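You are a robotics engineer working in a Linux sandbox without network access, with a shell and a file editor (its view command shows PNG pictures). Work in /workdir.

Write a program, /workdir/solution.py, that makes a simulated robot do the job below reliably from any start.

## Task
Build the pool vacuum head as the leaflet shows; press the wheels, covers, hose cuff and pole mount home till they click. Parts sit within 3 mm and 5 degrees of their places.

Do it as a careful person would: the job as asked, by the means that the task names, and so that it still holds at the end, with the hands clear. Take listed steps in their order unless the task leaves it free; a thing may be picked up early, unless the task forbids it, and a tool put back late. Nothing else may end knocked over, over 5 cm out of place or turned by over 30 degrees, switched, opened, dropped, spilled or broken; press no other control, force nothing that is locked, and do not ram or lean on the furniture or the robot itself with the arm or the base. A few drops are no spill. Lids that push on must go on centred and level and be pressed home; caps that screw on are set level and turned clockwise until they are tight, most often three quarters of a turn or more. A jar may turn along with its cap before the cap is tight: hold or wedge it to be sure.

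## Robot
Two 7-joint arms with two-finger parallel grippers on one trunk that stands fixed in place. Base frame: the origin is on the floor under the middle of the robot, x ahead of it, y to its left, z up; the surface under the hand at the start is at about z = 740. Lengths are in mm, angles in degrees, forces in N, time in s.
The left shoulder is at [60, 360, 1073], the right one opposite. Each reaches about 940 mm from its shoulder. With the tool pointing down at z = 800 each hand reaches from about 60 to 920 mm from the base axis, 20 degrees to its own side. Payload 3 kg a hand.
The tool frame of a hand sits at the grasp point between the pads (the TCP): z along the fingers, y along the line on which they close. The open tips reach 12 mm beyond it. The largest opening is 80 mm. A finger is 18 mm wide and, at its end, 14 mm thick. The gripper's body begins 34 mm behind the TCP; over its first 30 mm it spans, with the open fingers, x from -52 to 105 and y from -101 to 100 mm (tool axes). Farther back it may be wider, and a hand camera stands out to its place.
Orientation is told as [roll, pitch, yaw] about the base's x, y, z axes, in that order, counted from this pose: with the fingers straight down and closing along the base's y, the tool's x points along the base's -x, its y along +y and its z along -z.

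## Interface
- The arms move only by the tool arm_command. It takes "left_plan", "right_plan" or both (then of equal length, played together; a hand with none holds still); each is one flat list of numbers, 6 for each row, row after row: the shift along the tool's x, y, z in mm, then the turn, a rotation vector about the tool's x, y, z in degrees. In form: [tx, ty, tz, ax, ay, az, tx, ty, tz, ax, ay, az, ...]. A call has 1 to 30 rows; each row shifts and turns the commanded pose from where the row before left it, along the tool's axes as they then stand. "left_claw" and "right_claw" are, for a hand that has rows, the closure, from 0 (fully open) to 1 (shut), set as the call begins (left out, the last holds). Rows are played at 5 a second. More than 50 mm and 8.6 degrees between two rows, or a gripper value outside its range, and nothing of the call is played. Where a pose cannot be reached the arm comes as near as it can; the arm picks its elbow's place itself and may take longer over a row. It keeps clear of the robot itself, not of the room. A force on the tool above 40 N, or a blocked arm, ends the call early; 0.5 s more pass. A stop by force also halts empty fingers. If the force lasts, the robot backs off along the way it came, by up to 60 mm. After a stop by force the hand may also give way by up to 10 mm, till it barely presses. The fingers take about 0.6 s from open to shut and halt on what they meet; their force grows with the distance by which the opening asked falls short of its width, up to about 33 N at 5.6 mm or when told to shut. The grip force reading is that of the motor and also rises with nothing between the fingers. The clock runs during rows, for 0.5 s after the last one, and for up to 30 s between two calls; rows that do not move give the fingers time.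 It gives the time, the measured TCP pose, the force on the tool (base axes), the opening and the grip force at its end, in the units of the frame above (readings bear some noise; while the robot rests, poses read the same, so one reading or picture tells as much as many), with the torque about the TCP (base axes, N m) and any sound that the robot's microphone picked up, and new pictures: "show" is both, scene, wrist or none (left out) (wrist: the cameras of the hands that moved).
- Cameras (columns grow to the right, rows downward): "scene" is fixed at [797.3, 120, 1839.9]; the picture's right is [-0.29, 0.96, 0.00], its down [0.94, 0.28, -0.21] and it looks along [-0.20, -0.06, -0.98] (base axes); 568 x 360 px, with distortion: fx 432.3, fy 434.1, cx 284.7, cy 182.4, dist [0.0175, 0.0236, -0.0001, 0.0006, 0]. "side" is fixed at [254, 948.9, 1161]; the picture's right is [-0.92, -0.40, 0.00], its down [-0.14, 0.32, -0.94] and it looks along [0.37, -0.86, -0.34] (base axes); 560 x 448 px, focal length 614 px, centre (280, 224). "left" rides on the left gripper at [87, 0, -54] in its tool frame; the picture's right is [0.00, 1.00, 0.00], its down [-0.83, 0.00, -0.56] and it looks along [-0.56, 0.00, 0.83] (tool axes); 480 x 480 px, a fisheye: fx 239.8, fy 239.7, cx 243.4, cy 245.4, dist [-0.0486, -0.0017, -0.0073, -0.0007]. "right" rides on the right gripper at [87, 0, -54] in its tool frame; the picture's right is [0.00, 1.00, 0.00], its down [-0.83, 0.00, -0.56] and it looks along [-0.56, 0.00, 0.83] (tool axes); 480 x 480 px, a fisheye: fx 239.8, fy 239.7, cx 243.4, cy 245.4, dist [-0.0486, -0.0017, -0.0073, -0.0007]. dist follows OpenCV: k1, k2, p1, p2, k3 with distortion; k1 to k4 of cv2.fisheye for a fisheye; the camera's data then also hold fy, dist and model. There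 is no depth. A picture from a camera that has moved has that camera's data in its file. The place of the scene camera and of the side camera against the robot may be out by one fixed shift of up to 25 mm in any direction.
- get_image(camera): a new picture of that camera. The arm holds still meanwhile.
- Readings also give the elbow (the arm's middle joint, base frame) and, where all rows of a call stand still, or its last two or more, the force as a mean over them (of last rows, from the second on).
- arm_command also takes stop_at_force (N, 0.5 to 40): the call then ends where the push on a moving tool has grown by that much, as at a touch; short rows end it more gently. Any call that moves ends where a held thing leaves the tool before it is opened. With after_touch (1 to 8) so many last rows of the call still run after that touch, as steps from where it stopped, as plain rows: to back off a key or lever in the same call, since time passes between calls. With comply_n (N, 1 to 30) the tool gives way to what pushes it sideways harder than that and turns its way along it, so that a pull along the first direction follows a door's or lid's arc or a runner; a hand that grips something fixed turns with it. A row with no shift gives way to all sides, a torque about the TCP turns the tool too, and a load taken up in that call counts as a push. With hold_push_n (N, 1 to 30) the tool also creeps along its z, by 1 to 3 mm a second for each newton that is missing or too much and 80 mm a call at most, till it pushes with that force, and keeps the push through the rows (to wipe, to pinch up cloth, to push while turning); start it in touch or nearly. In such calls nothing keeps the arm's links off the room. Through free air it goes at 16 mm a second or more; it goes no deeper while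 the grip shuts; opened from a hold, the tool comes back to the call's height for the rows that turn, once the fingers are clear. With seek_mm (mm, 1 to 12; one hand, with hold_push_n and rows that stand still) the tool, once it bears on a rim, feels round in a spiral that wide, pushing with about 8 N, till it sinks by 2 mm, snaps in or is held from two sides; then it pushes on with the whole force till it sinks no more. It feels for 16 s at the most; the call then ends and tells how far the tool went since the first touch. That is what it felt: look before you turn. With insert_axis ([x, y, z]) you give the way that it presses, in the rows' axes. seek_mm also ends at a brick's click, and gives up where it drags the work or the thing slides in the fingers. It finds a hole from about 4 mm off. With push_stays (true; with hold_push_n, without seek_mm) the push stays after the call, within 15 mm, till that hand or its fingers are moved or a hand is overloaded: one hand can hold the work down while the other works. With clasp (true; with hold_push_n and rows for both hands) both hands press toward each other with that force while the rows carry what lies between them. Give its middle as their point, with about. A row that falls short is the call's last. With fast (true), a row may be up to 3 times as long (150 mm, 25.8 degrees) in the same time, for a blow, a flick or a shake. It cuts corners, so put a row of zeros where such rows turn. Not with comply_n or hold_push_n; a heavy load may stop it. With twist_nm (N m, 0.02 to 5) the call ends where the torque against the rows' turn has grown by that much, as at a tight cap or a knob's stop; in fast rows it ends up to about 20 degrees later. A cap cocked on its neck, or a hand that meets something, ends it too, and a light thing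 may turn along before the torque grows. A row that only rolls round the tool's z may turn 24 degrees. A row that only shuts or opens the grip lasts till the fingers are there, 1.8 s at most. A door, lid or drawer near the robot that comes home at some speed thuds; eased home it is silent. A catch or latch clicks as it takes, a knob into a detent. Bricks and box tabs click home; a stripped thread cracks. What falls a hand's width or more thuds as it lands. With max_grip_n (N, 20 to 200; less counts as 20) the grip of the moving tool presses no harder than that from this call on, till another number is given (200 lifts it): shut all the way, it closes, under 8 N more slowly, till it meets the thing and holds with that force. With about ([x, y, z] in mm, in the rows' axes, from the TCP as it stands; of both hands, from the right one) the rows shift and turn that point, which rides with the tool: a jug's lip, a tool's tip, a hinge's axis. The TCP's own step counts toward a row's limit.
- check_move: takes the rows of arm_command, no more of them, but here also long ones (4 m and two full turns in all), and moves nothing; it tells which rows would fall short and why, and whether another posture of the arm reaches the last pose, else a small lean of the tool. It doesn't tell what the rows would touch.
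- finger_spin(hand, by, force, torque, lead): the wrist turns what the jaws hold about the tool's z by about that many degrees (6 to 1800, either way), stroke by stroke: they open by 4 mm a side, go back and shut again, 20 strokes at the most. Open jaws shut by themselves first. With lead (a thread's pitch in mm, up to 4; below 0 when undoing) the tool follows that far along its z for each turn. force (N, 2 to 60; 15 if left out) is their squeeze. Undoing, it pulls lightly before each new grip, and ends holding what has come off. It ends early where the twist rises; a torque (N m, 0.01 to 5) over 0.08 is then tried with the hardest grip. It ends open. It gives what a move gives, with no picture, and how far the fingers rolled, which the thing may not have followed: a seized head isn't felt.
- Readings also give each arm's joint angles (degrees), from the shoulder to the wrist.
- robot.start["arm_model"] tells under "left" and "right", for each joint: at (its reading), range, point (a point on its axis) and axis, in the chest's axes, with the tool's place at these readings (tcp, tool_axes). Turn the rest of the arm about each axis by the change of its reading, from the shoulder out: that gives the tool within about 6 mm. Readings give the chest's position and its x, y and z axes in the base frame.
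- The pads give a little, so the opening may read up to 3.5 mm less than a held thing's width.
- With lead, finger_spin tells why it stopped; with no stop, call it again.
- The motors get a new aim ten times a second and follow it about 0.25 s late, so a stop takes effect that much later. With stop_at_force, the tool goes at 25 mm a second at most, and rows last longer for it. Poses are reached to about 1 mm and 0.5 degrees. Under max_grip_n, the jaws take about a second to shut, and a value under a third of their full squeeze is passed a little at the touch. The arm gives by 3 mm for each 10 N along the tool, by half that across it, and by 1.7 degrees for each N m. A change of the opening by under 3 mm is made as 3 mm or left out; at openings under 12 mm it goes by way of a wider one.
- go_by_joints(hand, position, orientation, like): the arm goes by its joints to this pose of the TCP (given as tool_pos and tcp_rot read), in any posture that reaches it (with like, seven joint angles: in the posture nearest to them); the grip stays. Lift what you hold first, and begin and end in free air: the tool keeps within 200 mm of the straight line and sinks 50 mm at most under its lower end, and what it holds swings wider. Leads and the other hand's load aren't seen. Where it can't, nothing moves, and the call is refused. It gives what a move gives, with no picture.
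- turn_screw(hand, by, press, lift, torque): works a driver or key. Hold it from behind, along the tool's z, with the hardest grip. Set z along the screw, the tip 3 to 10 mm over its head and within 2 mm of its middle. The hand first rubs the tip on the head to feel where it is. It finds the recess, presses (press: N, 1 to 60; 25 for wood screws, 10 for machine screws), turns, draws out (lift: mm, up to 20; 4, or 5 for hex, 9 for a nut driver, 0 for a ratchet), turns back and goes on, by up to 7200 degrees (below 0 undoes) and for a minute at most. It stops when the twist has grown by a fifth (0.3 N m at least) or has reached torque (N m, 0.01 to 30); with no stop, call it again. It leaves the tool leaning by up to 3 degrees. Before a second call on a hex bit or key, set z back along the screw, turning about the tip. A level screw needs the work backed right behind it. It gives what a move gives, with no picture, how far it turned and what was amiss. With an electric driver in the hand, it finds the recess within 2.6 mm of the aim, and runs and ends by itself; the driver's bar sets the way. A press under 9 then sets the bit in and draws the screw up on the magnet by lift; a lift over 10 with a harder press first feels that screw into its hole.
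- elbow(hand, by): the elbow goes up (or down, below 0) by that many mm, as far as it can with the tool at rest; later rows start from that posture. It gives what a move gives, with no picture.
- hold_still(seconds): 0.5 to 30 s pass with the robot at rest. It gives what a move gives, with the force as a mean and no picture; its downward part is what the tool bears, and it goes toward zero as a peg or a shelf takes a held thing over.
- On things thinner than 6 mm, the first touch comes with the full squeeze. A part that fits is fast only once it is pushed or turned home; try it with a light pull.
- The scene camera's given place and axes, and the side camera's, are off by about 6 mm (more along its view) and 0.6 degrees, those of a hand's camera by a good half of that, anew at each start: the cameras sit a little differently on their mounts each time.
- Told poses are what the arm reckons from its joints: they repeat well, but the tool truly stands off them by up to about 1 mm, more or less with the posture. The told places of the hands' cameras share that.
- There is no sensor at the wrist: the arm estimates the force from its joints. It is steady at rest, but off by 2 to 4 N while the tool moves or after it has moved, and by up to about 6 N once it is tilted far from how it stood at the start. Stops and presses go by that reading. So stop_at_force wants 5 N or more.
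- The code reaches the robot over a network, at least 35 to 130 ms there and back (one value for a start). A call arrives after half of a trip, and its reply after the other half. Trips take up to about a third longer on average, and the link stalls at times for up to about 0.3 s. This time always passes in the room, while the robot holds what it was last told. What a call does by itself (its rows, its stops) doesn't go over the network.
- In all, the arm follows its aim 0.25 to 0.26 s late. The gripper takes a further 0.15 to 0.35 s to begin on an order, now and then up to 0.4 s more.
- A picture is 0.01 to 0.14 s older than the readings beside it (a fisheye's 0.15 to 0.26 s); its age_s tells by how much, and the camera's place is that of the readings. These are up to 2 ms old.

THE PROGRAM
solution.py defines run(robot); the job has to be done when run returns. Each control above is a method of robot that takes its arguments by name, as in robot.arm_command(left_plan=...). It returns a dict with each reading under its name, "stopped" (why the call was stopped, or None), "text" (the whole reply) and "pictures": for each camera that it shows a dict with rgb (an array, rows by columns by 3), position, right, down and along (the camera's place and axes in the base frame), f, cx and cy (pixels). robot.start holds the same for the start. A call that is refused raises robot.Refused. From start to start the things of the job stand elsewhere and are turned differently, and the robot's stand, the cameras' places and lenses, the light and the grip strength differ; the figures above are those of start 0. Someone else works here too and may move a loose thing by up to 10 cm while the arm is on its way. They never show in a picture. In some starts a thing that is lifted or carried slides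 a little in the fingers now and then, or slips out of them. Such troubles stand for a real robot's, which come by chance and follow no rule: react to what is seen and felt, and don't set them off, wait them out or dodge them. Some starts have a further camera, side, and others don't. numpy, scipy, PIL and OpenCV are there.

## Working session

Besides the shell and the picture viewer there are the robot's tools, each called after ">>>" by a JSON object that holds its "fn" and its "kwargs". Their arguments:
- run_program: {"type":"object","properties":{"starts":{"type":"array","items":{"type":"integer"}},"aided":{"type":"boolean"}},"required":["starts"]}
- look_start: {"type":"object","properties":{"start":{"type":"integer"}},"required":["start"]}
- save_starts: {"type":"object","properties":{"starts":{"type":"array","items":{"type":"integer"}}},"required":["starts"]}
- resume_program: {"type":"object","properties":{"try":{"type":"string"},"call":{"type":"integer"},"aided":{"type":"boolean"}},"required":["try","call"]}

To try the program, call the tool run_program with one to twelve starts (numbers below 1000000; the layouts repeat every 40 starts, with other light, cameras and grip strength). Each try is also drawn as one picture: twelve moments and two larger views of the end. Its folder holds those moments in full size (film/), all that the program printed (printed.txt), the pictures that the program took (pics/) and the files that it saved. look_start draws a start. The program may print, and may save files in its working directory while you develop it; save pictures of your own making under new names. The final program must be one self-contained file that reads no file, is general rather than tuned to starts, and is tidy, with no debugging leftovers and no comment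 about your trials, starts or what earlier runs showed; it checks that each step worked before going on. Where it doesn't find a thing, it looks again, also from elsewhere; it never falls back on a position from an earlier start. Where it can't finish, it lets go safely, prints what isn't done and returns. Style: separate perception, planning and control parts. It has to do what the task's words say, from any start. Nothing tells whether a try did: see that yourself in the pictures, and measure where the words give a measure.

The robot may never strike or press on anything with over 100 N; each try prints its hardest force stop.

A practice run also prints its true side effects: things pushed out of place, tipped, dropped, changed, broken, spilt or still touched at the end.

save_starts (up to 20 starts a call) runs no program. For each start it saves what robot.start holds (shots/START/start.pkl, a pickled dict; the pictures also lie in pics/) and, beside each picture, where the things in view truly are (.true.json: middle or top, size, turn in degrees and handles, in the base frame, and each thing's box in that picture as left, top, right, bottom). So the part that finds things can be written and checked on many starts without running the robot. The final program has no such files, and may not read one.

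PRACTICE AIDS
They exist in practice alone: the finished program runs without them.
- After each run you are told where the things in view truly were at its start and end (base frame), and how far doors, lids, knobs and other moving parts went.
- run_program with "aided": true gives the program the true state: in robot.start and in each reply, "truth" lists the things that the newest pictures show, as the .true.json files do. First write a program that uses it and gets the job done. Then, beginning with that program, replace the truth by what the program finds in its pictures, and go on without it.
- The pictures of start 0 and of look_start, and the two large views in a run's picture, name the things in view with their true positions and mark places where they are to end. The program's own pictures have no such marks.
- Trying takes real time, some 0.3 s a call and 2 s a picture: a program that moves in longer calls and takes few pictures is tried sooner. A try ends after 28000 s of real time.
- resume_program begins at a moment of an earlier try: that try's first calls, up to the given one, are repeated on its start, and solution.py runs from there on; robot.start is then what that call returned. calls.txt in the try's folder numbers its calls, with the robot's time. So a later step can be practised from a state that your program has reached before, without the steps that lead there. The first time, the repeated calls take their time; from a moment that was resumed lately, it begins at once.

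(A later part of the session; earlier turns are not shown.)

```bash
cd /workdir/dev; wc -l src/*; cat build.sh; cat src/10_geometry.py src/20_models.py
```

```text
  193 src/10_geometry.py
  225 src/20_models.py
  207 src/30_camera.py
  415 src/32_find.py
  445 src/40_planning.py
  251 src/50_control.py
  274 src/60_job.py
 2010 total
#!/bin/sh
cd /workdir/dev; cat src/*.py > /tmp/final.py
if [ "$1" = final ]; then cp /tmp/final.py ../solution.py; elif [ "$1" = chaos ]; then cat /tmp/final.py tail.py chaos.py > ../solution.py; else cat /tmp/final.py tail.py > ../solution.py; fi
cd ..; python -c "import solution" && wc -l solution.py; rm -rf __pycache__
"""Builds the pool vacuum head: wheels, weights, covers, hose cuff and pole mount.

Lengths are in mm and angles in degrees. A pose is a 4 x 4 matrix. The file has five parts:
geometry, models of the things, perception, planning and control, with the job at the end.
"""
import copy
import itertools
import math
import warnings
from contextlib import contextmanager, suppress
from dataclasses import dataclass, field
from functools import cached_property, lru_cache

import cv2
import numpy as np
from scipy import ndimage
from scipy.optimize import least_squares
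from scipy.spatial import cKDTree
from scipy.spatial.transform import Rotation

# ======================================================================================
# Geometry
# ======================================================================================

X, Y, Z = np.eye(3)
TOOL_DOWN = np.diag([-1.0, 1.0, -1.0, 1.0])


def shift(x=0.0, y=0.0, z=0.0):
    pose = np.eye(4)
    pose[:3, 3] = x, y, z
    return pose


def turn(axis, angle=1.0):
    pose = np.eye(4)
    pose[:3, :3] = Rotation.from_rotvec(np.asarray(axis, float) * angle, degrees=True).as_matrix()
    return pose


def frame(origin, x_axis, z_axis):
    """The pose with this z axis whose x axis is nearest to the given one."""
    z_axis = unit(z_axis)
    y_axis = unit(np.cross(z_axis, x_axis))
    pose = shift(*origin)
    pose[:3, :3] = np.column_stack([np.cross(y_axis, z_axis), y_axis, z_axis])
    return pose


def unit(vectors):
    vectors = np.asarray(vectors, float)
    return vectors / (np.linalg.norm(vectors, axis=-1, keepdims=True) + 1e-12)


def inv(pose):
    return np.linalg.inv(pose)


def apply(pose, points):
    return np.asarray(points, float) @ pose[:3, :3].T + pose[:3, 3]


def step_pose(step):
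    """The pose for six numbers: a shift, then a rotation vector."""
    return shift(*step[:3]) @ turn(step[3:])


def pose_step(pose):
    return np.r_[pose[:3, 3], Rotation.from_matrix(pose[:3, :3]).as_rotvec(degrees=True)]


def gap_between(first, second):
    """The distance and the angle between two poses."""
    step = pose_step(inv(first) @ second)
    return np.linalg.norm(step[:3]), np.linalg.norm(step[3:])


def angle_between(first, second):
    return np.degrees(np.arccos(np.clip(unit(first) @ unit(second), -1, 1)))


def raised(pose, height):
    return shift(z=height) @ pose


def backed(tool, distance):
    """A tool pose drawn back along its fingers."""
    return tool @ shift(z=-distance)


def swing(source, target):
    """The least turn that takes one direction into another."""
    axis = np.cross(unit(source), unit(target))
    return turn(unit(axis) if np.linalg.norm(axis) > 1e-9 else X, angle_between(source, target))


def rectangle(half_x, half_y, z=0.0, radius=0.0):
    """A counter-clockwise ring of points, with rounded corners if a radius is given."""
    arc = np.linspace(0, 90, 7) if radius else [45]
    return np.array([[sx * (half_x - radius) + radius * np.cos(np.radians(90 * i + a)),
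                      sy * (half_y - radius) + radius * np.sin(np.radians(90 * i + a)), z]
                     for i, (sx, sy) in enumerate([(1, 1), (-1, 1), (-1, -1), (1, -1)])
                     for a in arc])


def lathe(profile, sides=32):
    """The rings of a surface of revolution about z, from (radius, z) pairs."""
    angle = np.linspace(0, 2 * np.pi, sides, endpoint=False)
    return np.array([np.column_stack([r * np.cos(angle), r * np.sin(angle), np.full(sides, z)])
                     for r, z in profile])


def capped(*rings):
    """Closes a stack of rings at both ends."""
    ends = [np.broadcast_to(ring.mean(0), ring.shape) for ring in (rings[0], rings[-1])]
    return np.array([ends[0], *rings, ends[1]])


def block(half_x, half_y, bottom, top):
    return capped(rectangle(half_x, half_y, bottom), rectangle(half_x, half_y, top))


def bevelled_block(half_x, half_y, bottom, top, bevel):
    def ring(inset, z, corner):
        a, b = half_x - inset, half_y - inset
        return np.array([[sx * x, sy * y, z] for sx, sy in ((1, 1), (-1, 1), (-1, -1), (1, -1))
                         for x, y in [(a, b - corner), (a - corner, b)][::sx * sy]])
    return capped(ring(bevel, bottom, 0.01), ring(0, bottom + bevel, bevel),
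                  ring(0, top - bevel, bevel), ring(bevel, top, 0.01))


def fence(inner, outer, bottom, top):
    """A rectangular wall on a floor, from its inner and outer half sizes."""
    return np.array([rectangle(outer[0] + 0.1, outer[1] + 0.1, bottom), rectangle(*outer, bottom),
                     rectangle(*outer, top), rectangle(*inner, top), rectangle(*inner, bottom),
                     rectangle(inner[0] - 0.1, inner[1] - 0.1, bottom)])


class Mesh:
    """Stacks of rings joined by quads; keeps the edges with the normals on both their sides."""

    def __init__(self, *stacks):
        self.stacks = stacks
        starts, ends, lefts, rights, triangles = [], [], [], [], []
        for rings in stacks:
            onward = np.roll(rings, -1, axis=1)
            normals = unit(np.cross(onward[1:] - rings[:-1], rings[1:] - onward[:-1]))
            starts += [rings[1:-1], rings[:-1]]
            ends += [onward[1:-1], rings[1:]]
            lefts += [normals[1:], np.roll(normals, 1, axis=1)]
            rights += [normals[:-1], normals]
            triangles += [np.stack([rings[:-1], onward[:-1], onward[1:]], 2).reshape(-1, 3, 3),
                          np.stack([rings[:-1], onward[1:], rings[1:]], 2).reshape(-1, 3, 3)]
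        start, end, left, right = (np.concatenate([a.reshape(-1, 3) for a in arrays])
                                   for arrays in (starts, ends, lefts, rights))
        real = (np.linalg.norm(end - start, axis=1) > 0.3) & ((left * right).sum(1) < 0.9999)
        self.start, self.end, self.left, self.right = start[real], end[real], left[real], right[real]
        triangles = np.concatenate(triangles)
        areas = np.cross(triangles[:, 1] - triangles[:, 0], triangles[:, 2] - triangles[:, 0])
        real = np.linalg.norm(areas, axis=1) > 1e-3
        self.triangles, self.normals = triangles[real], unit(areas[real])
        self.offsets = (self.normals * self.triangles[:, 0]).sum(1)
        self.corners = np.unique(self.triangles.reshape(-1, 3), axis=0)
        self.radius = np.linalg.norm(self.corners, axis=1).max()

    @cached_property
    def surface(self):
        """Points spread evenly over the surface, in random order, and the normal at each."""
        pitch = max(2.0, self.radius / 55)
        points, normals = [], []
        for triangle, normal in zip(self.triangles, self.normals):
            steps = int(np.linalg.norm(triangle - triangle[[1, 2, 0]], axis=1).max() / pitch) + 1
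            i, j = np.triu_indices(steps + 1)
            points.append(np.column_stack([i, j - i, steps - j]) / steps @ triangle)
            normals.append(np.broadcast_to(normal, points[-1].shape))
        points, normals = np.concatenate(points), np.concatenate(normals)
        first = np.unique(np.rint(points / pitch), axis=0, return_index=True)[1]
        first = np.random.default_rng(0).permutation(first)
        return points[first], normals[first]

    def hides(self, eye, points, slack=0.7):
        """Which points lie behind the mesh as seen from the eye (all in the mesh's frame)."""
        rays = points - eye
        hit = np.linalg.norm(np.cross(unit(rays), eye), axis=1) < self.radius
        if hit.any():
            a, b, c = (self.triangles[self.normals @ eye > self.offsets][:, i] - eye for i in range(3))
            normal = np.cross(b - a, c - a)
            rays = rays[hit] - slack * unit(rays[hit])
            behind = rays @ normal.T < (normal * a).sum(1)
            for first, second in ((a, b), (b, c), (c, a)):
                behind &= rays @ np.cross(first, second).T <= 0
            hit[hit] = behind.any(1)
        return hit


# ======================================================================================
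# Models of the things and of the hand
# ======================================================================================

TABLE = 740.0
BENCH = (150.0, 1040.0, -730.0, 730.0)  # where things are looked for: x from, to, y from, to
PLATE = 13.0                            # the top of the body's plate, above the table
FORKS = [(x, y) for x in (-122.0, 122.0) for y in (-46.0, 46.0)]
POCKETS = [(x, y) for x in (-68.0, 68.0) for y in (-33.7, 33.7)]
PORT, SOCKET = (0.0, -26.0), (0.0, 44.0)
CAMERA_X = 87.0                         # a hand's camera, from the tool's axis
OTHER = {"left": "right", "right": "left"}


@dataclass(eq=False)
class Grasp:
    """The tool's pose in a part's frame, and the part's width between the pads."""
    pose: np.ndarray
    width: float
    cost: float = 0.0
    rough: bool = False   # the pads don't square the part, so it can only be laid down again

    @property
    def gap(self):
        """How far the jaws are open on their way to the part."""
        return min(80.0, self.width + (7.0 if self.rough else 12.0))


@dataclass(eq=False)
class Kind:
    """A kind of thing: its looks, how it lies and is held, and where it goes on the body."""
    name: str
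    colour: str
    mesh: Mesh
    turns: list                                  # the turns that leave it as it is
    ups: list                                    # its directions that point up at rest, the usual first
    grasps: list = field(default_factory=list)
    seats: list = field(default_factory=list)    # its places in the body's frame
    rims: tuple = ()                             # how far above its seat it can catch, highest first
    clicks: bool = False
    snug_corner: tuple = None                    # of a foot that fits too closely to go in straight

    @property
    def family(self):
        """Kinds of one family can't be told apart safely by colour alone."""
        return "plain" if self.colour in ("white", "grey", "black") else self.colour

    @property
    def is_round(self):
        return len(self.turns) > 4

    def resting(self, up):
        """Its pose on a floor at z = 0 with this direction pointing up."""
        pose = swing(up, Z)
        return raised(pose, -apply(pose, self.mesh.corners)[:, 2].min())

    def nearest_twin(self, pose, model):
        """Of the poses that look the same as this one, the one most like the model."""
        twin = max((pose @ one for one in self.turns), key=lambda p: (p * model)[:3, :3].sum())
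        if self.is_round:
            twin[:3, :3] = swing(model[:3, 2], twin[:3, 2])[:3, :3] @ model[:3, :3]
        return twin


@dataclass(eq=False)
class Thing:
    """One thing. It is loose, held, seated, or lost; a lost one keeps the pose it had last."""
    kind: Kind
    pose: np.ndarray = None
    state: str = "lost"
    seat: int = None
    vain_searches: int = 0


def grasps(point, approach, closing, width, cost=0.0, pitches=(0,)):
    """Grasps both ways round and pitched about the closing line, all with the tips equally deep."""
    straight = frame(point, np.cross(closing, approach), approach)
    found = []
    for flip, pitch in itertools.product((0, 180), pitches):
        tips = 12 * np.cos(np.radians(pitch)) + 9 * abs(np.sin(np.radians(pitch)))
        pose = backed(straight @ turn(Z, flip), tips - 12) @ turn(Y, pitch)
        found.append(Grasp(pose, width, cost + (pitch / 20) ** 2))
    return found


def body_mesh():
    stacks = [capped(rectangle(150.2, 80.2, 8.3, 16), rectangle(150.2, 80.2, PLATE, 16))]
    slot = np.array([rectangle(8.3, 22.2, PLATE + 0.01), rectangle(8.2, 22.1, PLATE + 0.01),
                     rectangle(8.2, 22.1, PLATE - 0.2)])
    prong = np.array([[4.3, PLATE, 0], [13, PLATE, 0], [8.9, 30, 0], [6.1, 30, 0], [4.3, 26.3, 0]])
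    for place in FORKS:
        stacks.append(apply(shift(*place), slot))
        for side in (-10.9, 10.9):
            cheek = shift(*place) @ shift(x=side)
            stacks.append(apply(cheek, block(2.6, 4.5, PLATE, 18.9)))
            stacks += [apply(cheek @ frame((0, 0, 0), way * Y, way * X),
                             capped(prong - 2.6 * Z, prong + 2.6 * Z)) for way in (1, -1)]
    for x, y in POCKETS:
        stacks.append(apply(shift(x, y), fence((10, 31.1), (12.6, 33.7), PLATE, 18.85)[2:]))
        if y > 0:
            stacks.append(apply(shift(x), fence((12, 67), (12.6, 67.5), PLATE, 18.85)[:4]))
    ring = [(20.3, PLATE), (20.2, PLATE), (20.2, 24.8), (16.7, 24.8), (16.7, PLATE)]
    stacks.append(apply(shift(*PORT), lathe(ring)))
    stacks.append(apply(shift(*SOCKET), fence((20.45, 13.6), (23.1, 16.25), PLATE, 21.9)))
    return Mesh(*stacks)


def holder_mesh():
    cheek = capped(rectangle(2.5, 15, 6), rectangle(2.5, 10, 37))
    return Mesh(block(58, 64, 0, 6), *[apply(shift(x, y), cheek)
                                       for x in (-41, -19, 19, 41) for y in (-34, 34)])


def leaflet_mesh():
    section = np.array([[-98, 0, 0], [96.5, 0, 0], [54, 265, 0]])
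    return Mesh(apply(frame((0, 0, 0), Y, X), capped(section - 210 * Z, section + 210 * Z)))


def wheel_mesh():
    half = [(21.5, 6.0), (20.5, 6.9), (16.9, 6.9), (16.9, 3.4), (3.1, 3.4), (3.1, 14.3), (0, 14.3)]
    return Mesh(lathe([(r, -z) for r, z in half[::-1]] + half))


def cover_mesh():
    hollow = [rectangle(0, 0, 7.7), rectangle(13.9, 68.6, 7.7), rectangle(13.9, 68.6, -10.2)]
    shell = [rectangle(16.4, 71.2, -10.2), rectangle(16.3, 71.1, 9.4), rectangle(15.5, 70.3, 10.2)]
    return Mesh(np.array(hollow + shell + [rectangle(0, 0, 10.2)]))


def cuff_mesh():
    return Mesh(lathe([(13.9, -12), (13.9, -29.6), (14.6, -29.6), (16.05, -28), (16.05, -17),
                       (21.6, -17), (21.6, -11.5), (19.2, -11.5), (18.1, 29.3), (15.5, 29.3),
                       (15.5, -12)]))


def pole_mount_mesh():
    ears = [apply(shift(x), block(2, 8.1, -37.7, -15)) for x in (-15.7, 15.7)]
    tube = lathe([(12.3, -37.7), (12.3, -10.4), (13.8, -10.4), (13.75, 49.6), (11, 49.6), (11, 20)])
    return Mesh(bevelled_block(19.8, 12.95, -50, -37.7, 0.65), tube, *ears)


SAME = [np.eye(4)]
HALF_TURN = [np.eye(4), turn(Z, 180)]
ROUND = [turn(Z, angle) for angle in range(0, 360, 15)]
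PITCHES = (0, -15, 15, -30, 30)

BODY = Kind("body", "blue", body_mesh(), SAME, [Z])
HOLDER = Kind("wheel holder", "brown", holder_mesh(), HALF_TURN, [Z])
LEAFLET = Kind("leaflet", "paper", leaflet_mesh(), SAME, [Z])
WHEEL = Kind(
    "wheel", "white", wheel_mesh(), ROUND + [one @ turn(X, 180) for one in ROUND],
    ups=[Z, unit([0.41, 0, 1]), X],
    grasps=(grasps((0, 0, 3.5), -Z, Y, 43, pitches=PITCHES) + grasps((22, 0, 0), -X, Z, 13.5)
            + grasps((4, 0, 0), -X, Y, 43, cost=4)),
    seats=[frame((x, y, 22.6), -Z, X) for x, y in FORKS], rims=(28.0, 10.4), clicks=True)
WEIGHT = Kind(
    "weight", "grey", Mesh(bevelled_block(8.9, 30.05, -8.2, 8.2, 1.1)),
    HALF_TURN + [turn(X, 180), turn(Y, 180)], ups=[Z, X],
    grasps=(grasps((0, 0, 11.5), -Z, X, 18, pitches=PITCHES)
            + grasps((0, 0, 7), -Z, X, 18, cost=0.5, pitches=PITCHES)
            + grasps((6, 0, 0), -X, Z, 16, cost=1, pitches=PITCHES)
            + grasps((6, 0, 0), -X, Y, 60, cost=1, pitches=PITCHES)
            + grasps((0, 0, 7), -Z, Y, 60, cost=3, pitches=PITCHES)),
    seats=[shift(x, y, PLATE + 8.1) for x, y in POCKETS], rims=(5.9,))
COVER = Kind(
    "cover", "yellow", cover_mesh(), HALF_TURN, ups=[Z, -Z, X],
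    grasps=(grasps((0, 0, 8), -Z, X, 33, pitches=PITCHES)
            + grasps((0, 45, 8), -Z, X, 33, cost=3, pitches=PITCHES)
            + grasps((0, 30, -6), Z, X, 33, cost=1, pitches=PITCHES)
            + grasps((2, 62, 0), -X, Z, 20.5, cost=2, pitches=PITCHES)),
    seats=[shift(x, 0, PLATE + 10.2) for x, y in POCKETS if y > 0], rims=(16.3, 5.9), clicks=True)
CUFF = Kind(
    "hose cuff", "white", cuff_mesh(), ROUND, ups=[unit([1, 0, -0.07]), Z, -Z],
    grasps=(grasps((0, 0, 24), -Z, Y, 37, pitches=(0, -15, 15))
            + grasps((0, 0, -1.5), -X, Y, 38, pitches=PITCHES)
            + grasps((0, 0, 23), -X, Y, 36.5, cost=1, pitches=PITCHES)
            + grasps((0, 0, -30.5), Z, Y, 32, cost=2)
            + grasps((12, 0, 0), -X, Z, 59, cost=4)),
    seats=[shift(*PORT, 41.8)], rims=(12.6,), clicks=True)
POLE_MOUNT = Kind(
    "pole mount", "black", pole_mount_mesh(), HALF_TURN, ups=[unit([0, 1, 0.015]), X, Z],
    grasps=(grasps((0, 0, 45), -Z, X, 27.5, pitches=(0, -15, 15))
            + [one for roll in range(0, 180, 15) for z, cost in ((2, 0), (40, 1.5))
               for one in grasps((0, 0, z), apply(turn(Z, roll), -Y), apply(turn(Z, roll), X), 27.5,
                                 cost + (roll > 0), PITCHES if roll % 90 == 0 else (0,))]),
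    seats=[shift(*SOCKET, PLATE + 50)], rims=(8.9,), clicks=True, snug_corner=(19.8, 12.95, -50))
LEAFLET_ORDER = [WHEEL, WEIGHT, COVER, CUFF, POLE_MOUNT]
KINDS = [BODY, LEAFLET, HOLDER] + LEAFLET_ORDER


def hand_boxes(gap, shut=None):
    """The hand as boxes in the tool's frame, each as its lowest and its highest corner.

    With shut, the fingers' boxes take in their way from the one opening to the other.
    """
    inner, outer = (gap if shut is None else shut) / 2, gap / 2
    boxes = [[(-21, -104, -62), (21, 104, -34)], [(-32, -104, -102), (32, 104, -62)],
             [(-52, -17, -77), (0, 17, -41)], [(-47, -47, -260), (47, 47, -102)],
             [(-70, -75, -145), (0, 75, -106)], [(25, -6, -96), (80, 6, -66)],
             [(72, -18, -79), (108, 18, -54)], [(84, -18, -54), (103, 18, -43)]]
    for half, thick, back, front in ((9, 14.5, 2, 12), (9.5, 20, -8, 2), (10.5, 27, -34, -8)):
        boxes += [[(-half, inner, back), (half, outer + thick, front)],
                  [(-half, -outer - thick, back), (half, -inner, front)]]
    return np.array(boxes, float)


def boxes_mesh(boxes):
    return Mesh(*[block(*(high - low)[:2] / 2, low[2], high[2]) + (low + high) / 2 * [1, 1, 0]
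                  for low, high in boxes])


@lru_cache(maxsize=None)
def hand_outline(gap):
    """Points along all the edges of the hand's boxes."""
    mesh = boxes_mesh(hand_boxes(gap))
    return np.concatenate([np.linspace(a, b, int(np.linalg.norm(b - a) / 7) + 2)
                           for a, b in zip(mesh.start, mesh.end)])


def own_hand_mesh(gap):
    """What a hand's camera has of its own hand in sight, a little oversize."""
    boxes = hand_boxes(gap)[[0, 1, -6, -5, -4, -3, -2, -1]]
    return boxes_mesh(boxes + [[-1, 0, 0], [1, 0, 1]])
```

```bash
cd /workdir/dev; cat src/60_job.py
```

```text
# ======================================================================================
# The job
# ======================================================================================

class Job:
    """Builds the vacuum head part by part, planning each step from how things stand."""

    SURVEY = [(350, 120), (530, 120), (730, 120), (730, 420), (530, 450), (350, 450)]
    MOST_STEPS = 30      # for one part
    MOST_SEARCHES = 4    # of the whole bench, for one thing

    def __init__(self, robot):
        self.scene = Scene()
        self.rig = Rig(robot, self.scene)
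        self.failed_picks = []
        self.headings = itertools.count(0, 137)

    def build(self):
        scene = self.scene
        if self.persist(self.take_stock, lambda: scene.among("loose")[2:], 3):
            for count in range(sum(len(kind.seats) for kind in LEAFLET_ORDER)):
                if not self.persist(self.advance, lambda: len(scene.among("seated")) > count, self.MOST_STEPS):
                    return

    def persist(self, step, done, most):
        """Repeats a step, whatever sets it back, till the aim is reached; tells whether it was."""
        for _ in range(most):
            with noting_setbacks():
                step()
            if done():
                return True
        return False

    def advance(self):
        """Does the next step that brings the leaflet's next part nearer to its seat."""
        if self.scene.body.state == "lost":
            return self.look_for(self.scene.body)
        if not self.rig.holds:
            if self.scene.next_kind() is COVER:
                self.inspect_weights()
            return self.pick(self.scene.next_kind())
        (hand, hold), = self.rig.holds.items()
        planner = PartPlanner(self.rig.arms, self.scene, hold.thing)
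        hold.tries -= 1
        if hold.tries >= 0:
            direct = planner.insertion(hand, hold.grasp)
            handover = planner.handover(hand, hold.grasp) if direct.cost > planner.HANDOVER else Choice()
            if direct.cost <= min(handover.cost, planner.DETOUR + 10):
                return self.insert(hand, direct)
            if handover.cost <= planner.DETOUR + 10:
                return self.hand_over(hand, handover, planner)
        return self.set_down(hand)

    def finish(self):
        """Lays down what is still held, clears the hands and says what is not done."""
        for hand in list(self.rig.holds):
            self.persist(lambda: self.set_down(hand), lambda: hand not in self.rig.holds, 3)
        for hand in OTHER:
            with noting_setbacks():
                self.rig.park(hand)
        missing = [f"{len(self.scene.free_seats(kind))} x {kind.name}"
                   for kind in LEAFLET_ORDER if self.scene.free_seats(kind)]
        print("Not fitted: " + ", ".join(missing) + "." if missing else "The vacuum head is built.")

    # Looking

    def survey(self):
        """Views of the whole bench from above, for each hand."""
        views = {hand: [] for hand in OTHER}
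        for hand in list(self.rig.holds) or OTHER:
            for x, y in self.SURVEY:
                self.rig.travel(hand, shift(x, y if hand == "left" else -y, TABLE + 310) @ TOOL_DOWN)
                views[hand] += self.rig.look(hand)
        return views

    def view_of(self, hand, target, height, heading, aside=87):
        arm, obstacles = self.rig.arms[hand], Obstacles(self.scene.besides())
        tool = next(viewpoints(arm, self.rig.boxes(hand), obstacles, target, height, heading, aside), None)
        if tool is None:
            raise Setback(f"the {hand} hand can't look there")
        self.rig.travel(hand, tool)
        return self.rig.look(hand)[0]

    def take_stock(self):
        """Finds the body and the leaflet, calibrates both cameras on the body, then finds the rest."""
        scene, views = self.scene, self.survey()
        scene.search(views["left"] + views["right"], families=("blue", "paper"))
        if scene.body.state == "lost":
            raise Setback("the body is not in sight")
        for hand in ("right", "left"):
            views[hand] += self.calibrate(hand, views[hand])
            for view in views[hand]:
                view.pose = view.told @ self.rig.mounts[hand]
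        views = views["left"] + views["right"]
        scene.follow(scene.body, views[-3:])
        scene.search(views)
        scene.search(views, thorough=True)

    def calibrate(self, hand, far_views):
        """Finds a camera's mount from close views of the body, in which the body has to lie still."""
        body = self.scene.body
        for _ in range(3):
            views = [self.view_of(hand, body.pose[:3, 3], 150, heading, 37) for heading in (-95, 0, 95)]
            for used in (views + best_views(far_views, body.pose, 2), views):
                mount, misfit = camera_mount(used, body.pose)
                if misfit < 3:
                    self.rig.mounts[hand] = mount
                    return views
            body.state = "lost"
            self.look_for(body)
        raise Setback(f"the {hand} camera's views don't agree")

    def hand_for(self, place):
        """The hand to look at a place with: the one that is busy anyway, or else the nearer one."""
        return next(iter(self.rig.holds), "left" if place[1] > 0 else "right")

    def look_for(self, thing):
        """Searches round a lost thing's last place from several sides, then the whole bench."""
        if thing.vain_searches == self.MOST_SEARCHES:
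            raise Setback(f"a {thing.kind.name} is gone")
        views = []
        if thing.pose is not None:
            place = np.r_[np.clip(thing.pose[:2, 3], (300, -600), (850, 600)), TABLE]
            for height in (200, 150, 150):
                with suppress(Setback):
                    views.append(self.view_of(self.hand_for(place), place, height, next(self.headings) % 240 - 120))
                    self.scene.review(views[-1])
                if len(views) > 1:
                    self.scene.search(views, around(place, 200), thorough=True)
                if thing.state != "lost":
                    return
        views += sum(self.survey().values(), [])
        for other in self.scene.among("loose"):
            if other.kind.family == thing.kind.family and not self.scene.lies_on_body(other):
                other.state = "lost"
        self.scene.search(views)
        self.scene.search(views, thorough=True)
        if thing.state == "lost":
            thing.vain_searches += 1
            raise Setback(f"a {thing.kind.name} is nowhere to be seen")

    def inspect_weights(self):
        """The weights merely lie in their pockets, so they are looked at again before they are covered."""
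        scene, place = self.scene, self.scene.body.pose[:3, 3]
        views = [self.view_of(self.hand_for(place), place, 140, next(self.headings) % 90 - side) for side in (0, 90)]
        if not scene.follow(scene.body, views):
            raise Setback("the body is no longer where it was")
        for thing in scene.among("seated"):
            if thing.kind is WEIGHT and scene.share_seen(thing, views) > 0.8 and not scene.sits(thing, views):
                thing.state = "lost"

    # Steps

    def choose_part(self, kind):
        """The part of a kind to take next, and how; one that has fallen on the body goes first."""
        scene = self.scene
        for thing in scene.among("lost"):
            if thing.kind is kind and thing.state == "lost":
                with noting_setbacks():
                    self.look_for(thing)
        plans = {thing: PartPlanner(self.rig.arms, scene, thing).pick(thing.pose, failed=self.failed_picks)
                 for thing in scene.among("loose") if thing.kind is kind}
        thing = min(plans, key=lambda one: plans[one].cost - 100 * scene.lies_on_body(one), default=None)
        if thing is None or plans[thing].cost == np.inf:
            for thing in plans:
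                thing.state = "lost"
            raise Setback(f"no {kind.name} can be taken")
        return thing, plans[thing]

    def pick(self, kind):
        """Comes down on a part, correcting the aim from two pictures on the way, grips and lifts it."""
        rig, scene = self.rig, self.scene
        thing, choice = self.choose_part(kind)
        planned = thing.pose
        hand, grasp, tool, views = choice.hand, choice.grasp, choice.tool, []
        self.failed_picks.append((hand, tool))
        rig.travel(hand, gate_of(tool), tool)
        rig.set_jaws(hand, grasp.gap)
        with rig.way_back(hand):
            for distance in (30, 0):
                views += rig.look(hand)
                if not (scene.follow(thing, views[-1:]) and scene.follow(thing, views, 2.0)):
                    scene.search(views[-1:], around(thing.pose[:3, 3], 150))
                    raise Setback(f"the {kind.name} is no longer where it was")
                scene.review(views[-1], but=thing)
                tool = kind.nearest_twin(thing.pose, planned) @ inv(planned) @ choice.tool
                planner = PartPlanner(rig.arms, scene, thing)
                if planner.reach_cost(hand, tool, gate_of(tool), grasp, -1.0) == np.inf:
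                    raise Setback(f"the way to the {kind.name} is not free")
                rig.reach(hand, backed(tool, distance), pace=15 if distance else 3, touch=7)
            self.close_on(hand, thing, thing.pose, grasp)
        self.failed_picks.pop()
        rig.reach(hand, raised(rig.tool(hand), GATE), touch=20)

    def close_on(self, hand, thing, pose, grasp):
        """Shuts the fingers on a part seen at this pose; if they don't find its width, they open again."""
        rig = self.rig
        rig.set_jaws(hand, 0)
        if not (0.5 * grasp.width if grasp.rough else grasp.width - 4.2) < rig.gap(hand) < grasp.width + 3:
            rig.set_jaws(hand, grasp.gap)
            raise Setback(f"the fingers missed the {thing.kind.name}")
        rig.holds[hand] = Hold.taken(thing, pose, rig.tool(hand), grasp, rig.gap(hand))
        thing.state = "held"

    def hand_over(self, giver, choice, planner):
        """Passes the part to the other hand in the air, which takes it by other faces."""
        rig, taker = self.rig, choice.hand
        hold, grasp = rig.holds[giver], Grasp(choice.tool, choice.grasp.width)
        place = planner.meeting_place(giver, hold.grasp, grasp)
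        if place is None:
            hold.tries = 0
            raise Setback("there is no room for a handover")
        rig.travel(giver, place @ hold.grasp.pose)
        rig.travel(taker, backed(place @ grasp.pose, GATE), place @ grasp.pose)
        rig.set_jaws(taker, grasp.gap)
        with rig.way_back(taker):
            rig.see_hold(giver, rig.look(giver))
            if room_between(hold.grasp, grasp) < 1:
                raise Setback(f"the {hold.thing.kind.name} has slid in the fingers")
            rig.reach(taker, backed(hold.thing.pose @ grasp.pose, 28), touch=7)
            seen = fit_edges(hold.thing.kind.mesh, hold.thing.pose, rig.look(giver, taker), [2.0] * 6, 10)
            pose = hold.thing.kind.nearest_twin(seen.pose, hold.thing.pose)
            rig.reach(taker, pose @ grasp.pose, pace=4, touch=7)
            self.close_on(taker, hold.thing, pose, grasp)
            rig.release(giver)
            rig.reach(giver, backed(rig.tool(giver), GATE))

    def set_down(self, hand):
        """Lays the held part on bare table. How it comes to rest there has to be seen anew."""
        rig, thing = self.rig, self.rig.holds[hand].thing
        choice = PartPlanner(rig.arms, self.scene, thing).set_down(hand, rig.holds[hand].grasp)
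        if choice.cost == np.inf:
            raise Setback(f"there is no room to lay the {thing.kind.name} down")
        rig.travel(hand, raised(choice.tool, GATE), choice.tool)
        self.scene.review(rig.look(hand)[0])
        if PartPlanner(rig.arms, self.scene, thing).crowding(choice.tool @ inv(choice.grasp.pose)):
            raise Setback("something lies in the way")
        rig.glide(hand, raised(choice.tool, 12), touch=7)
        rig.glide(hand, raised(choice.tool, -12), pace=1.5, touch=6)
        rig.release(hand)
        thing.state = "lost"
        rig.reach(hand, gate_of(rig.tool(hand)))

    def insert(self, hand, choice):
        """Brings the part over its seat, works it in, lets go and checks it."""
        rig, thing = self.rig, self.rig.holds[hand].thing
        rig.travel(hand, raised(choice.tool, GATE), choice.tool)
        insertion = Insertion(rig, hand, choice.seat)
        with rig.way_back(hand):
            insertion.line_up()
            if not (insertion.lean_in() if thing.kind.snug_corner else insertion.feel_in()):
                raise Setback(f"the {thing.kind.name} would not go in")
        rig.release(hand)
        thing.state, thing.seat = "seated", choice.seat
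        self.check_seated(hand, thing, insertion.clicked)

    def check_seated(self, hand, thing, clicked):
        """Lifts the open hand off a part. It has to be there, and if it didn't click, be seen to lie deep."""
        rig, scene = self.rig, self.scene
        views = [] if clicked else rig.look(hand)
        rig.reach(hand, raised(rig.tool(hand), GATE))
        views += rig.look(hand)
        scene.follow(scene.body, views[-1:], 4.0)
        if scene.is_missing(thing, views[-1]) if clicked else not scene.sits(thing, views):
            thing.state = "lost"
            raise Setback(f"the {thing.kind.name} is not in its seat")


def run(robot):
    job = Job(robot)
    job.build()
    job.finish()
```

```bash
cd /workdir/dev; cat src/50_control.py
```

```text
# ======================================================================================
# Control
# ======================================================================================

class Setback(Exception):
    """A step did not go as planned. The job goes on from how things stand."""


@contextmanager
def noting_setbacks():
    try:
        yield
    except Setback as setback:
        print(f"Setback: {setback}.")


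class Rig:
    """The robot's readings and moves, and what its hands hold."""

    STILL = [0.0] * 6

    def __init__(self, robot, scene):
        self.robot, self.scene, self.readings = robot, scene, robot.start
        self.arms = {hand: Arm(robot.start["arm_model"][hand], robot.start["chest position"]) for hand in OTHER}
        self.mounts = {hand: np.eye(4) for hand in OTHER}
        self.aims = {hand: self.tool(hand) for hand in OTHER}  # the commanded poses, from which rows count
        self.holds = {}
        self.clicks = 0

    def tool(self, hand):
        pose = shift(*self.readings[f"{hand}_tool_pos"])
        pose[:3, :3] = Rotation.from_euler("xyz", self.readings[f"{hand}_tcp_rot"], degrees=True).as_matrix()
        return pose @ TOOL_DOWN

    def posture(self, hand):
        return np.array(self.readings[f"{hand}_joint angles"], float)

    def gap(self, hand):
        return self.readings[f"{hand}_finger_gap"]

    def boxes(self, hand):
        hold = self.holds.get(hand)
        return load_boxes(hold.thing.kind, hold.grasp.pose, self.gap(hand)) if hold else hand_boxes(self.gap(hand))

    def call(self, control, **arguments):
        """Runs a control, keeps track of the held parts and returns whether it ran to its end."""
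        self.readings = control(**arguments)
        self.clicks += sum(line.startswith("heard") and ("snap" in line or "click" in line)
                           for line in self.readings["text"].splitlines())
        for hand, hold in list(self.holds.items()):
            hold.thing.pose = self.tool(hand) @ inv(hold.grasp.pose)
            if self.gap(hand) < 4:
                del self.holds[hand]
                self.aims[hand] = self.tool(hand)
                hold.thing.state, hold.thing.pose[2, 3] = "lost", TABLE + 10
                raise Setback(f"the {hold.thing.kind.name} slipped out of the fingers")
        return not self.readings["stopped"]

    def glide(self, hand, goal, pace=25.0, touch=12.0):
        """Moves in a straight line, pace mm a row, and returns False if it meets something."""
        start = self.aims[hand] if max(gap_between(self.aims[hand], self.tool(hand))) < 8 else self.tool(hand)
        way, spin = np.split(pose_step(inv(start) @ goal), 2)
        count = int(max(np.linalg.norm(way) / pace, np.linalg.norm(spin) / 4)) + 1
        rows = [np.r_[apply(turn(spin, -i / count), way), spin] / count for i in range(count)]
        arrived = all(self.call(self.robot.arm_command, stop_at_force=touch,
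                                **{f"{hand}_plan": np.concatenate(rows[i:i + 30]).tolist()})
                      for i in range(0, count, 30))
        share = 1.0 if arrived else (inv(start) @ self.tool(hand))[:3, 3] @ way / (way @ way + 1e-9)
        self.aims[hand] = start @ shift(*share * way) @ turn(spin, np.clip(share, 0, 1))
        return arrived

    def reach(self, hand, goal, **options):
        """A glide that has to arrive."""
        for _ in range(2):
            self.glide(hand, goal, **options)
            if max(gap_between(self.tool(hand), goal)) < 2.5:
                return
        raise Setback(f"the {hand} hand was held up on its way")

    @contextmanager
    def way_back(self, hand):
        """If the steps within are set back, the hand returns in a straight line to where they began."""
        start = self.tool(hand)
        try:
            yield
        except Setback:
            self.glide(hand, start, touch=20)
            raise

    def set_jaws(self, hand, gap):
        """Opens or shuts the fingers and waits till they stand still."""
        for _ in range(3):
            before = self.gap(hand)
            self.call(self.robot.arm_command, **{f"{hand}_plan": self.STILL * 3, f"{hand}_claw": 1 - gap / 80})
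            gripping = gap == 0 and self.readings[f"{hand}_grasp_force"] > 15 and abs(self.gap(hand) - before) < 0.5
            if abs(self.gap(hand) - gap) < 3 or gripping:
                return

    def release(self, hand):
        self.set_jaws(hand, self.holds.pop(hand).grasp.gap)

    def look(self, *hands):
        """Views of these hands' cameras."""
        self.call(self.robot.arm_command, show="wrist", **{f"{hand}_plan": self.STILL for hand in hands})
        return [View(self.readings["pictures"][hand], self.mounts[hand],
                     [(own_hand_mesh(self.gap(hand)), self.tool(hand)),
                      (boxes_mesh(hand_boxes(self.gap(OTHER[hand]))), self.tool(OTHER[hand]))])
                for hand in hands]

    def see_hold(self, hand, views, height=None):
        """Measures how the part sits in the hand; a grasp that can't be made out is given up."""
        hold = self.holds[hand]
        if not hold.see(self.tool(hand), views, height):
            hold.tries = 0
            raise Setback(f"the {hold.thing.kind.name} can't be made out in the fingers")

    def travel(self, hand, goal, toward=None):
        """Takes a hand through free air to a pose, in a posture from which it can go on toward another."""
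        arm = self.arms[hand]
        like = None if toward is None else arm.posture(toward)[0]
        posture = arm.posture(goal, like)[0]
        if posture is None:
            raise Setback(f"the {hand} hand can't reach there")
        if OTHER[hand] not in self.holds:
            self.park(OTHER[hand])
        self.travel_to_posture(hand, posture)

    def park(self, hand):
        if np.abs(self.posture(hand) - self.arms[hand].parked).max() > 8:
            self.travel_to_posture(hand, self.arms[hand].parked)

    def travel_to_posture(self, hand, goal):
        arm, other = self.arms[hand], OTHER[hand]
        obstacles = Obstacles(self.scene.besides())
        for _ in range(3):
            if obstacles.distance(self.tool(hand), self.boxes(hand), BERTH) < 0.7 * BERTH:
                self.glide(hand, raised(self.tool(hand), 35))
        for _ in range(3):
            planner = PathPlanner(arm, self.boxes(hand), obstacles,
                                  self.arms[other], self.posture(other), self.boxes(other))
            start = self.posture(hand)
            for path in itertools.islice(planner.paths(start, goal), 6):
                if all(self.go_by_joints(hand, posture) for posture in path):
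                    return
                if np.abs(self.posture(hand) - start).max() > 1:
                    break
            else:
                break
        raise Setback(f"the {hand} arm found no free way")

    def go_by_joints(self, hand, posture):
        tool = self.arms[hand].forward(posture)[0][0]
        with warnings.catch_warnings(action="ignore"):
            angles = Rotation.from_matrix((tool @ TOOL_DOWN)[:3, :3]).as_euler("xyz", degrees=True)
        try:
            self.call(self.robot.go_by_joints, hand=hand, position=tool[:3, 3].tolist(),
                      orientation=angles.tolist(), like=posture.tolist())
        except self.robot.Refused:
            return False
        self.aims[hand] = tool
        return max(gap_between(self.tool(hand), tool)) < 5


class Insertion:
    """The last stretch of a held part's way into its seat, by sight and by touch."""

    OFFSETS = [(0, 0), (0, 0), (1, 1), (-1, -1), (1, -1), (-1, 1)]   # of the tries, from where the seat is seen

    def __init__(self, rig, hand, seat):
        self.rig, self.hand, self.scene, self.hold = rig, hand, rig.scene, rig.holds[hand]
        self.kind, self.clicks = self.hold.thing.kind, rig.clicks
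        self.place = self.kind.seats[seat]

    @property
    def seat(self):
        return self.scene.body.pose @ self.place

    @property
    def clicked(self):
        return self.rig.clicks > self.clicks

    @property
    def height(self):
        """How far the part is above its seat."""
        return self.hold.thing.pose[2, 3] - self.seat[2, 3]

    def tool_for(self, pose):
        """The tool's pose that puts the part where it would be at home if its seat were moved to this pose."""
        home = self.kind.nearest_twin(self.seat, self.hold.thing.pose) @ self.hold.grasp.pose
        return pose @ inv(self.seat) @ home

    def see(self, height=None):
        """Measures the part in the hand and the body under it in one picture."""
        view, = self.rig.look(self.hand)
        self.rig.see_hold(self.hand, [view], height)
        self.scene.follow(self.scene.body, [view], 4.0)
        self.scene.review(view, but=self.scene.body)
        if self.scene.body.state == "lost":
            raise Setback("the body is no longer where it was")

    def line_up(self):
        """Comes down to just above the seat's rim, correcting the aim from two pictures."""
        for above in (7, 2.5):
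            self.see()
            planner = PartPlanner(self.rig.arms, self.scene, self.hold.thing)
            if planner.seat_cost(self.hand, self.tool_for(self.seat), self.hold.grasp, -0.5) == np.inf:
                raise Setback(f"the {self.kind.name} can't be brought to its seat as it is")
            self.rig.reach(self.hand, self.tool_for(raised(self.seat, self.kind.rims[0] + above)), pace=12, touch=7)

    def feel_in(self):
        """Lowers the part gently. Where it catches, it is lifted, seen anew and tried a little to one side."""
        rig, hand = self.rig, self.hand
        for attempt, offset in enumerate(self.OFFSETS):
            if attempt:
                rim = min(self.kind.rims, key=lambda rim: abs(rim - self.height))
                error = self.height - rim
                rig.glide(hand, raised(rig.aims[hand], max(-error, 0) + 3.5), pace=3)
                self.see(self.hold.thing.pose[2, 3] - error if abs(error) < 3.5 else None)
                rig.glide(hand, self.tool_for(self.seat @ shift(*offset, self.height)), pace=1.5, touch=6)
            rig.glide(hand, self.tool_for(self.seat @ shift(*offset, -3)), pace=1.0, touch=6)
            if self.press_home():
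                return True
        self.hold.tries = 0
        return False

    def lean_in(self):
        """Dips one corner into the opening, slides it into the opening's corner, then rights the part."""
        rig, hand, rim = self.rig, self.hand, self.kind.rims[0]

        def leaning(inset, height):
            return self.tool_for(corner_first(self.kind, self.seat, inset, height))

        rig.reach(hand, leaning(2.5, rim + 2.5), pace=4, touch=7)
        rig.glide(hand, leaning(2.5, rim - 3 * LEAD), pace=1.0, touch=6)
        height = (rig.tool(hand) - leaning(0, 0))[2, 3]
        if height > rim - LEAD / 4:
            return False
        rig.glide(hand, leaning(-2, max(height + 0.3, rim - LEAD)), pace=1.0)
        if rig.glide(hand, leaning(-1.5, rim - 2 * LEAD), pace=1.0):
            rig.glide(hand, self.tool_for(raised(self.seat, rim - 2 * LEAD)), pace=2.0)
        return self.press_home()

    def press_home(self):
        """Presses a part that has entered its seat, harder each time, till it clicks; tells if it is home."""
        if self.kind.clicks and self.height < 0.6 * self.kind.rims[-1]:
            for force in (22, 31, 35):
                if not self.clicked:
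                    self.rig.glide(self.hand, raised(self.rig.aims[self.hand], -self.height - 22), pace=1.0, touch=force)
        return self.clicked or self.height < (1.0 if self.kind.clicks else 2.0)
```

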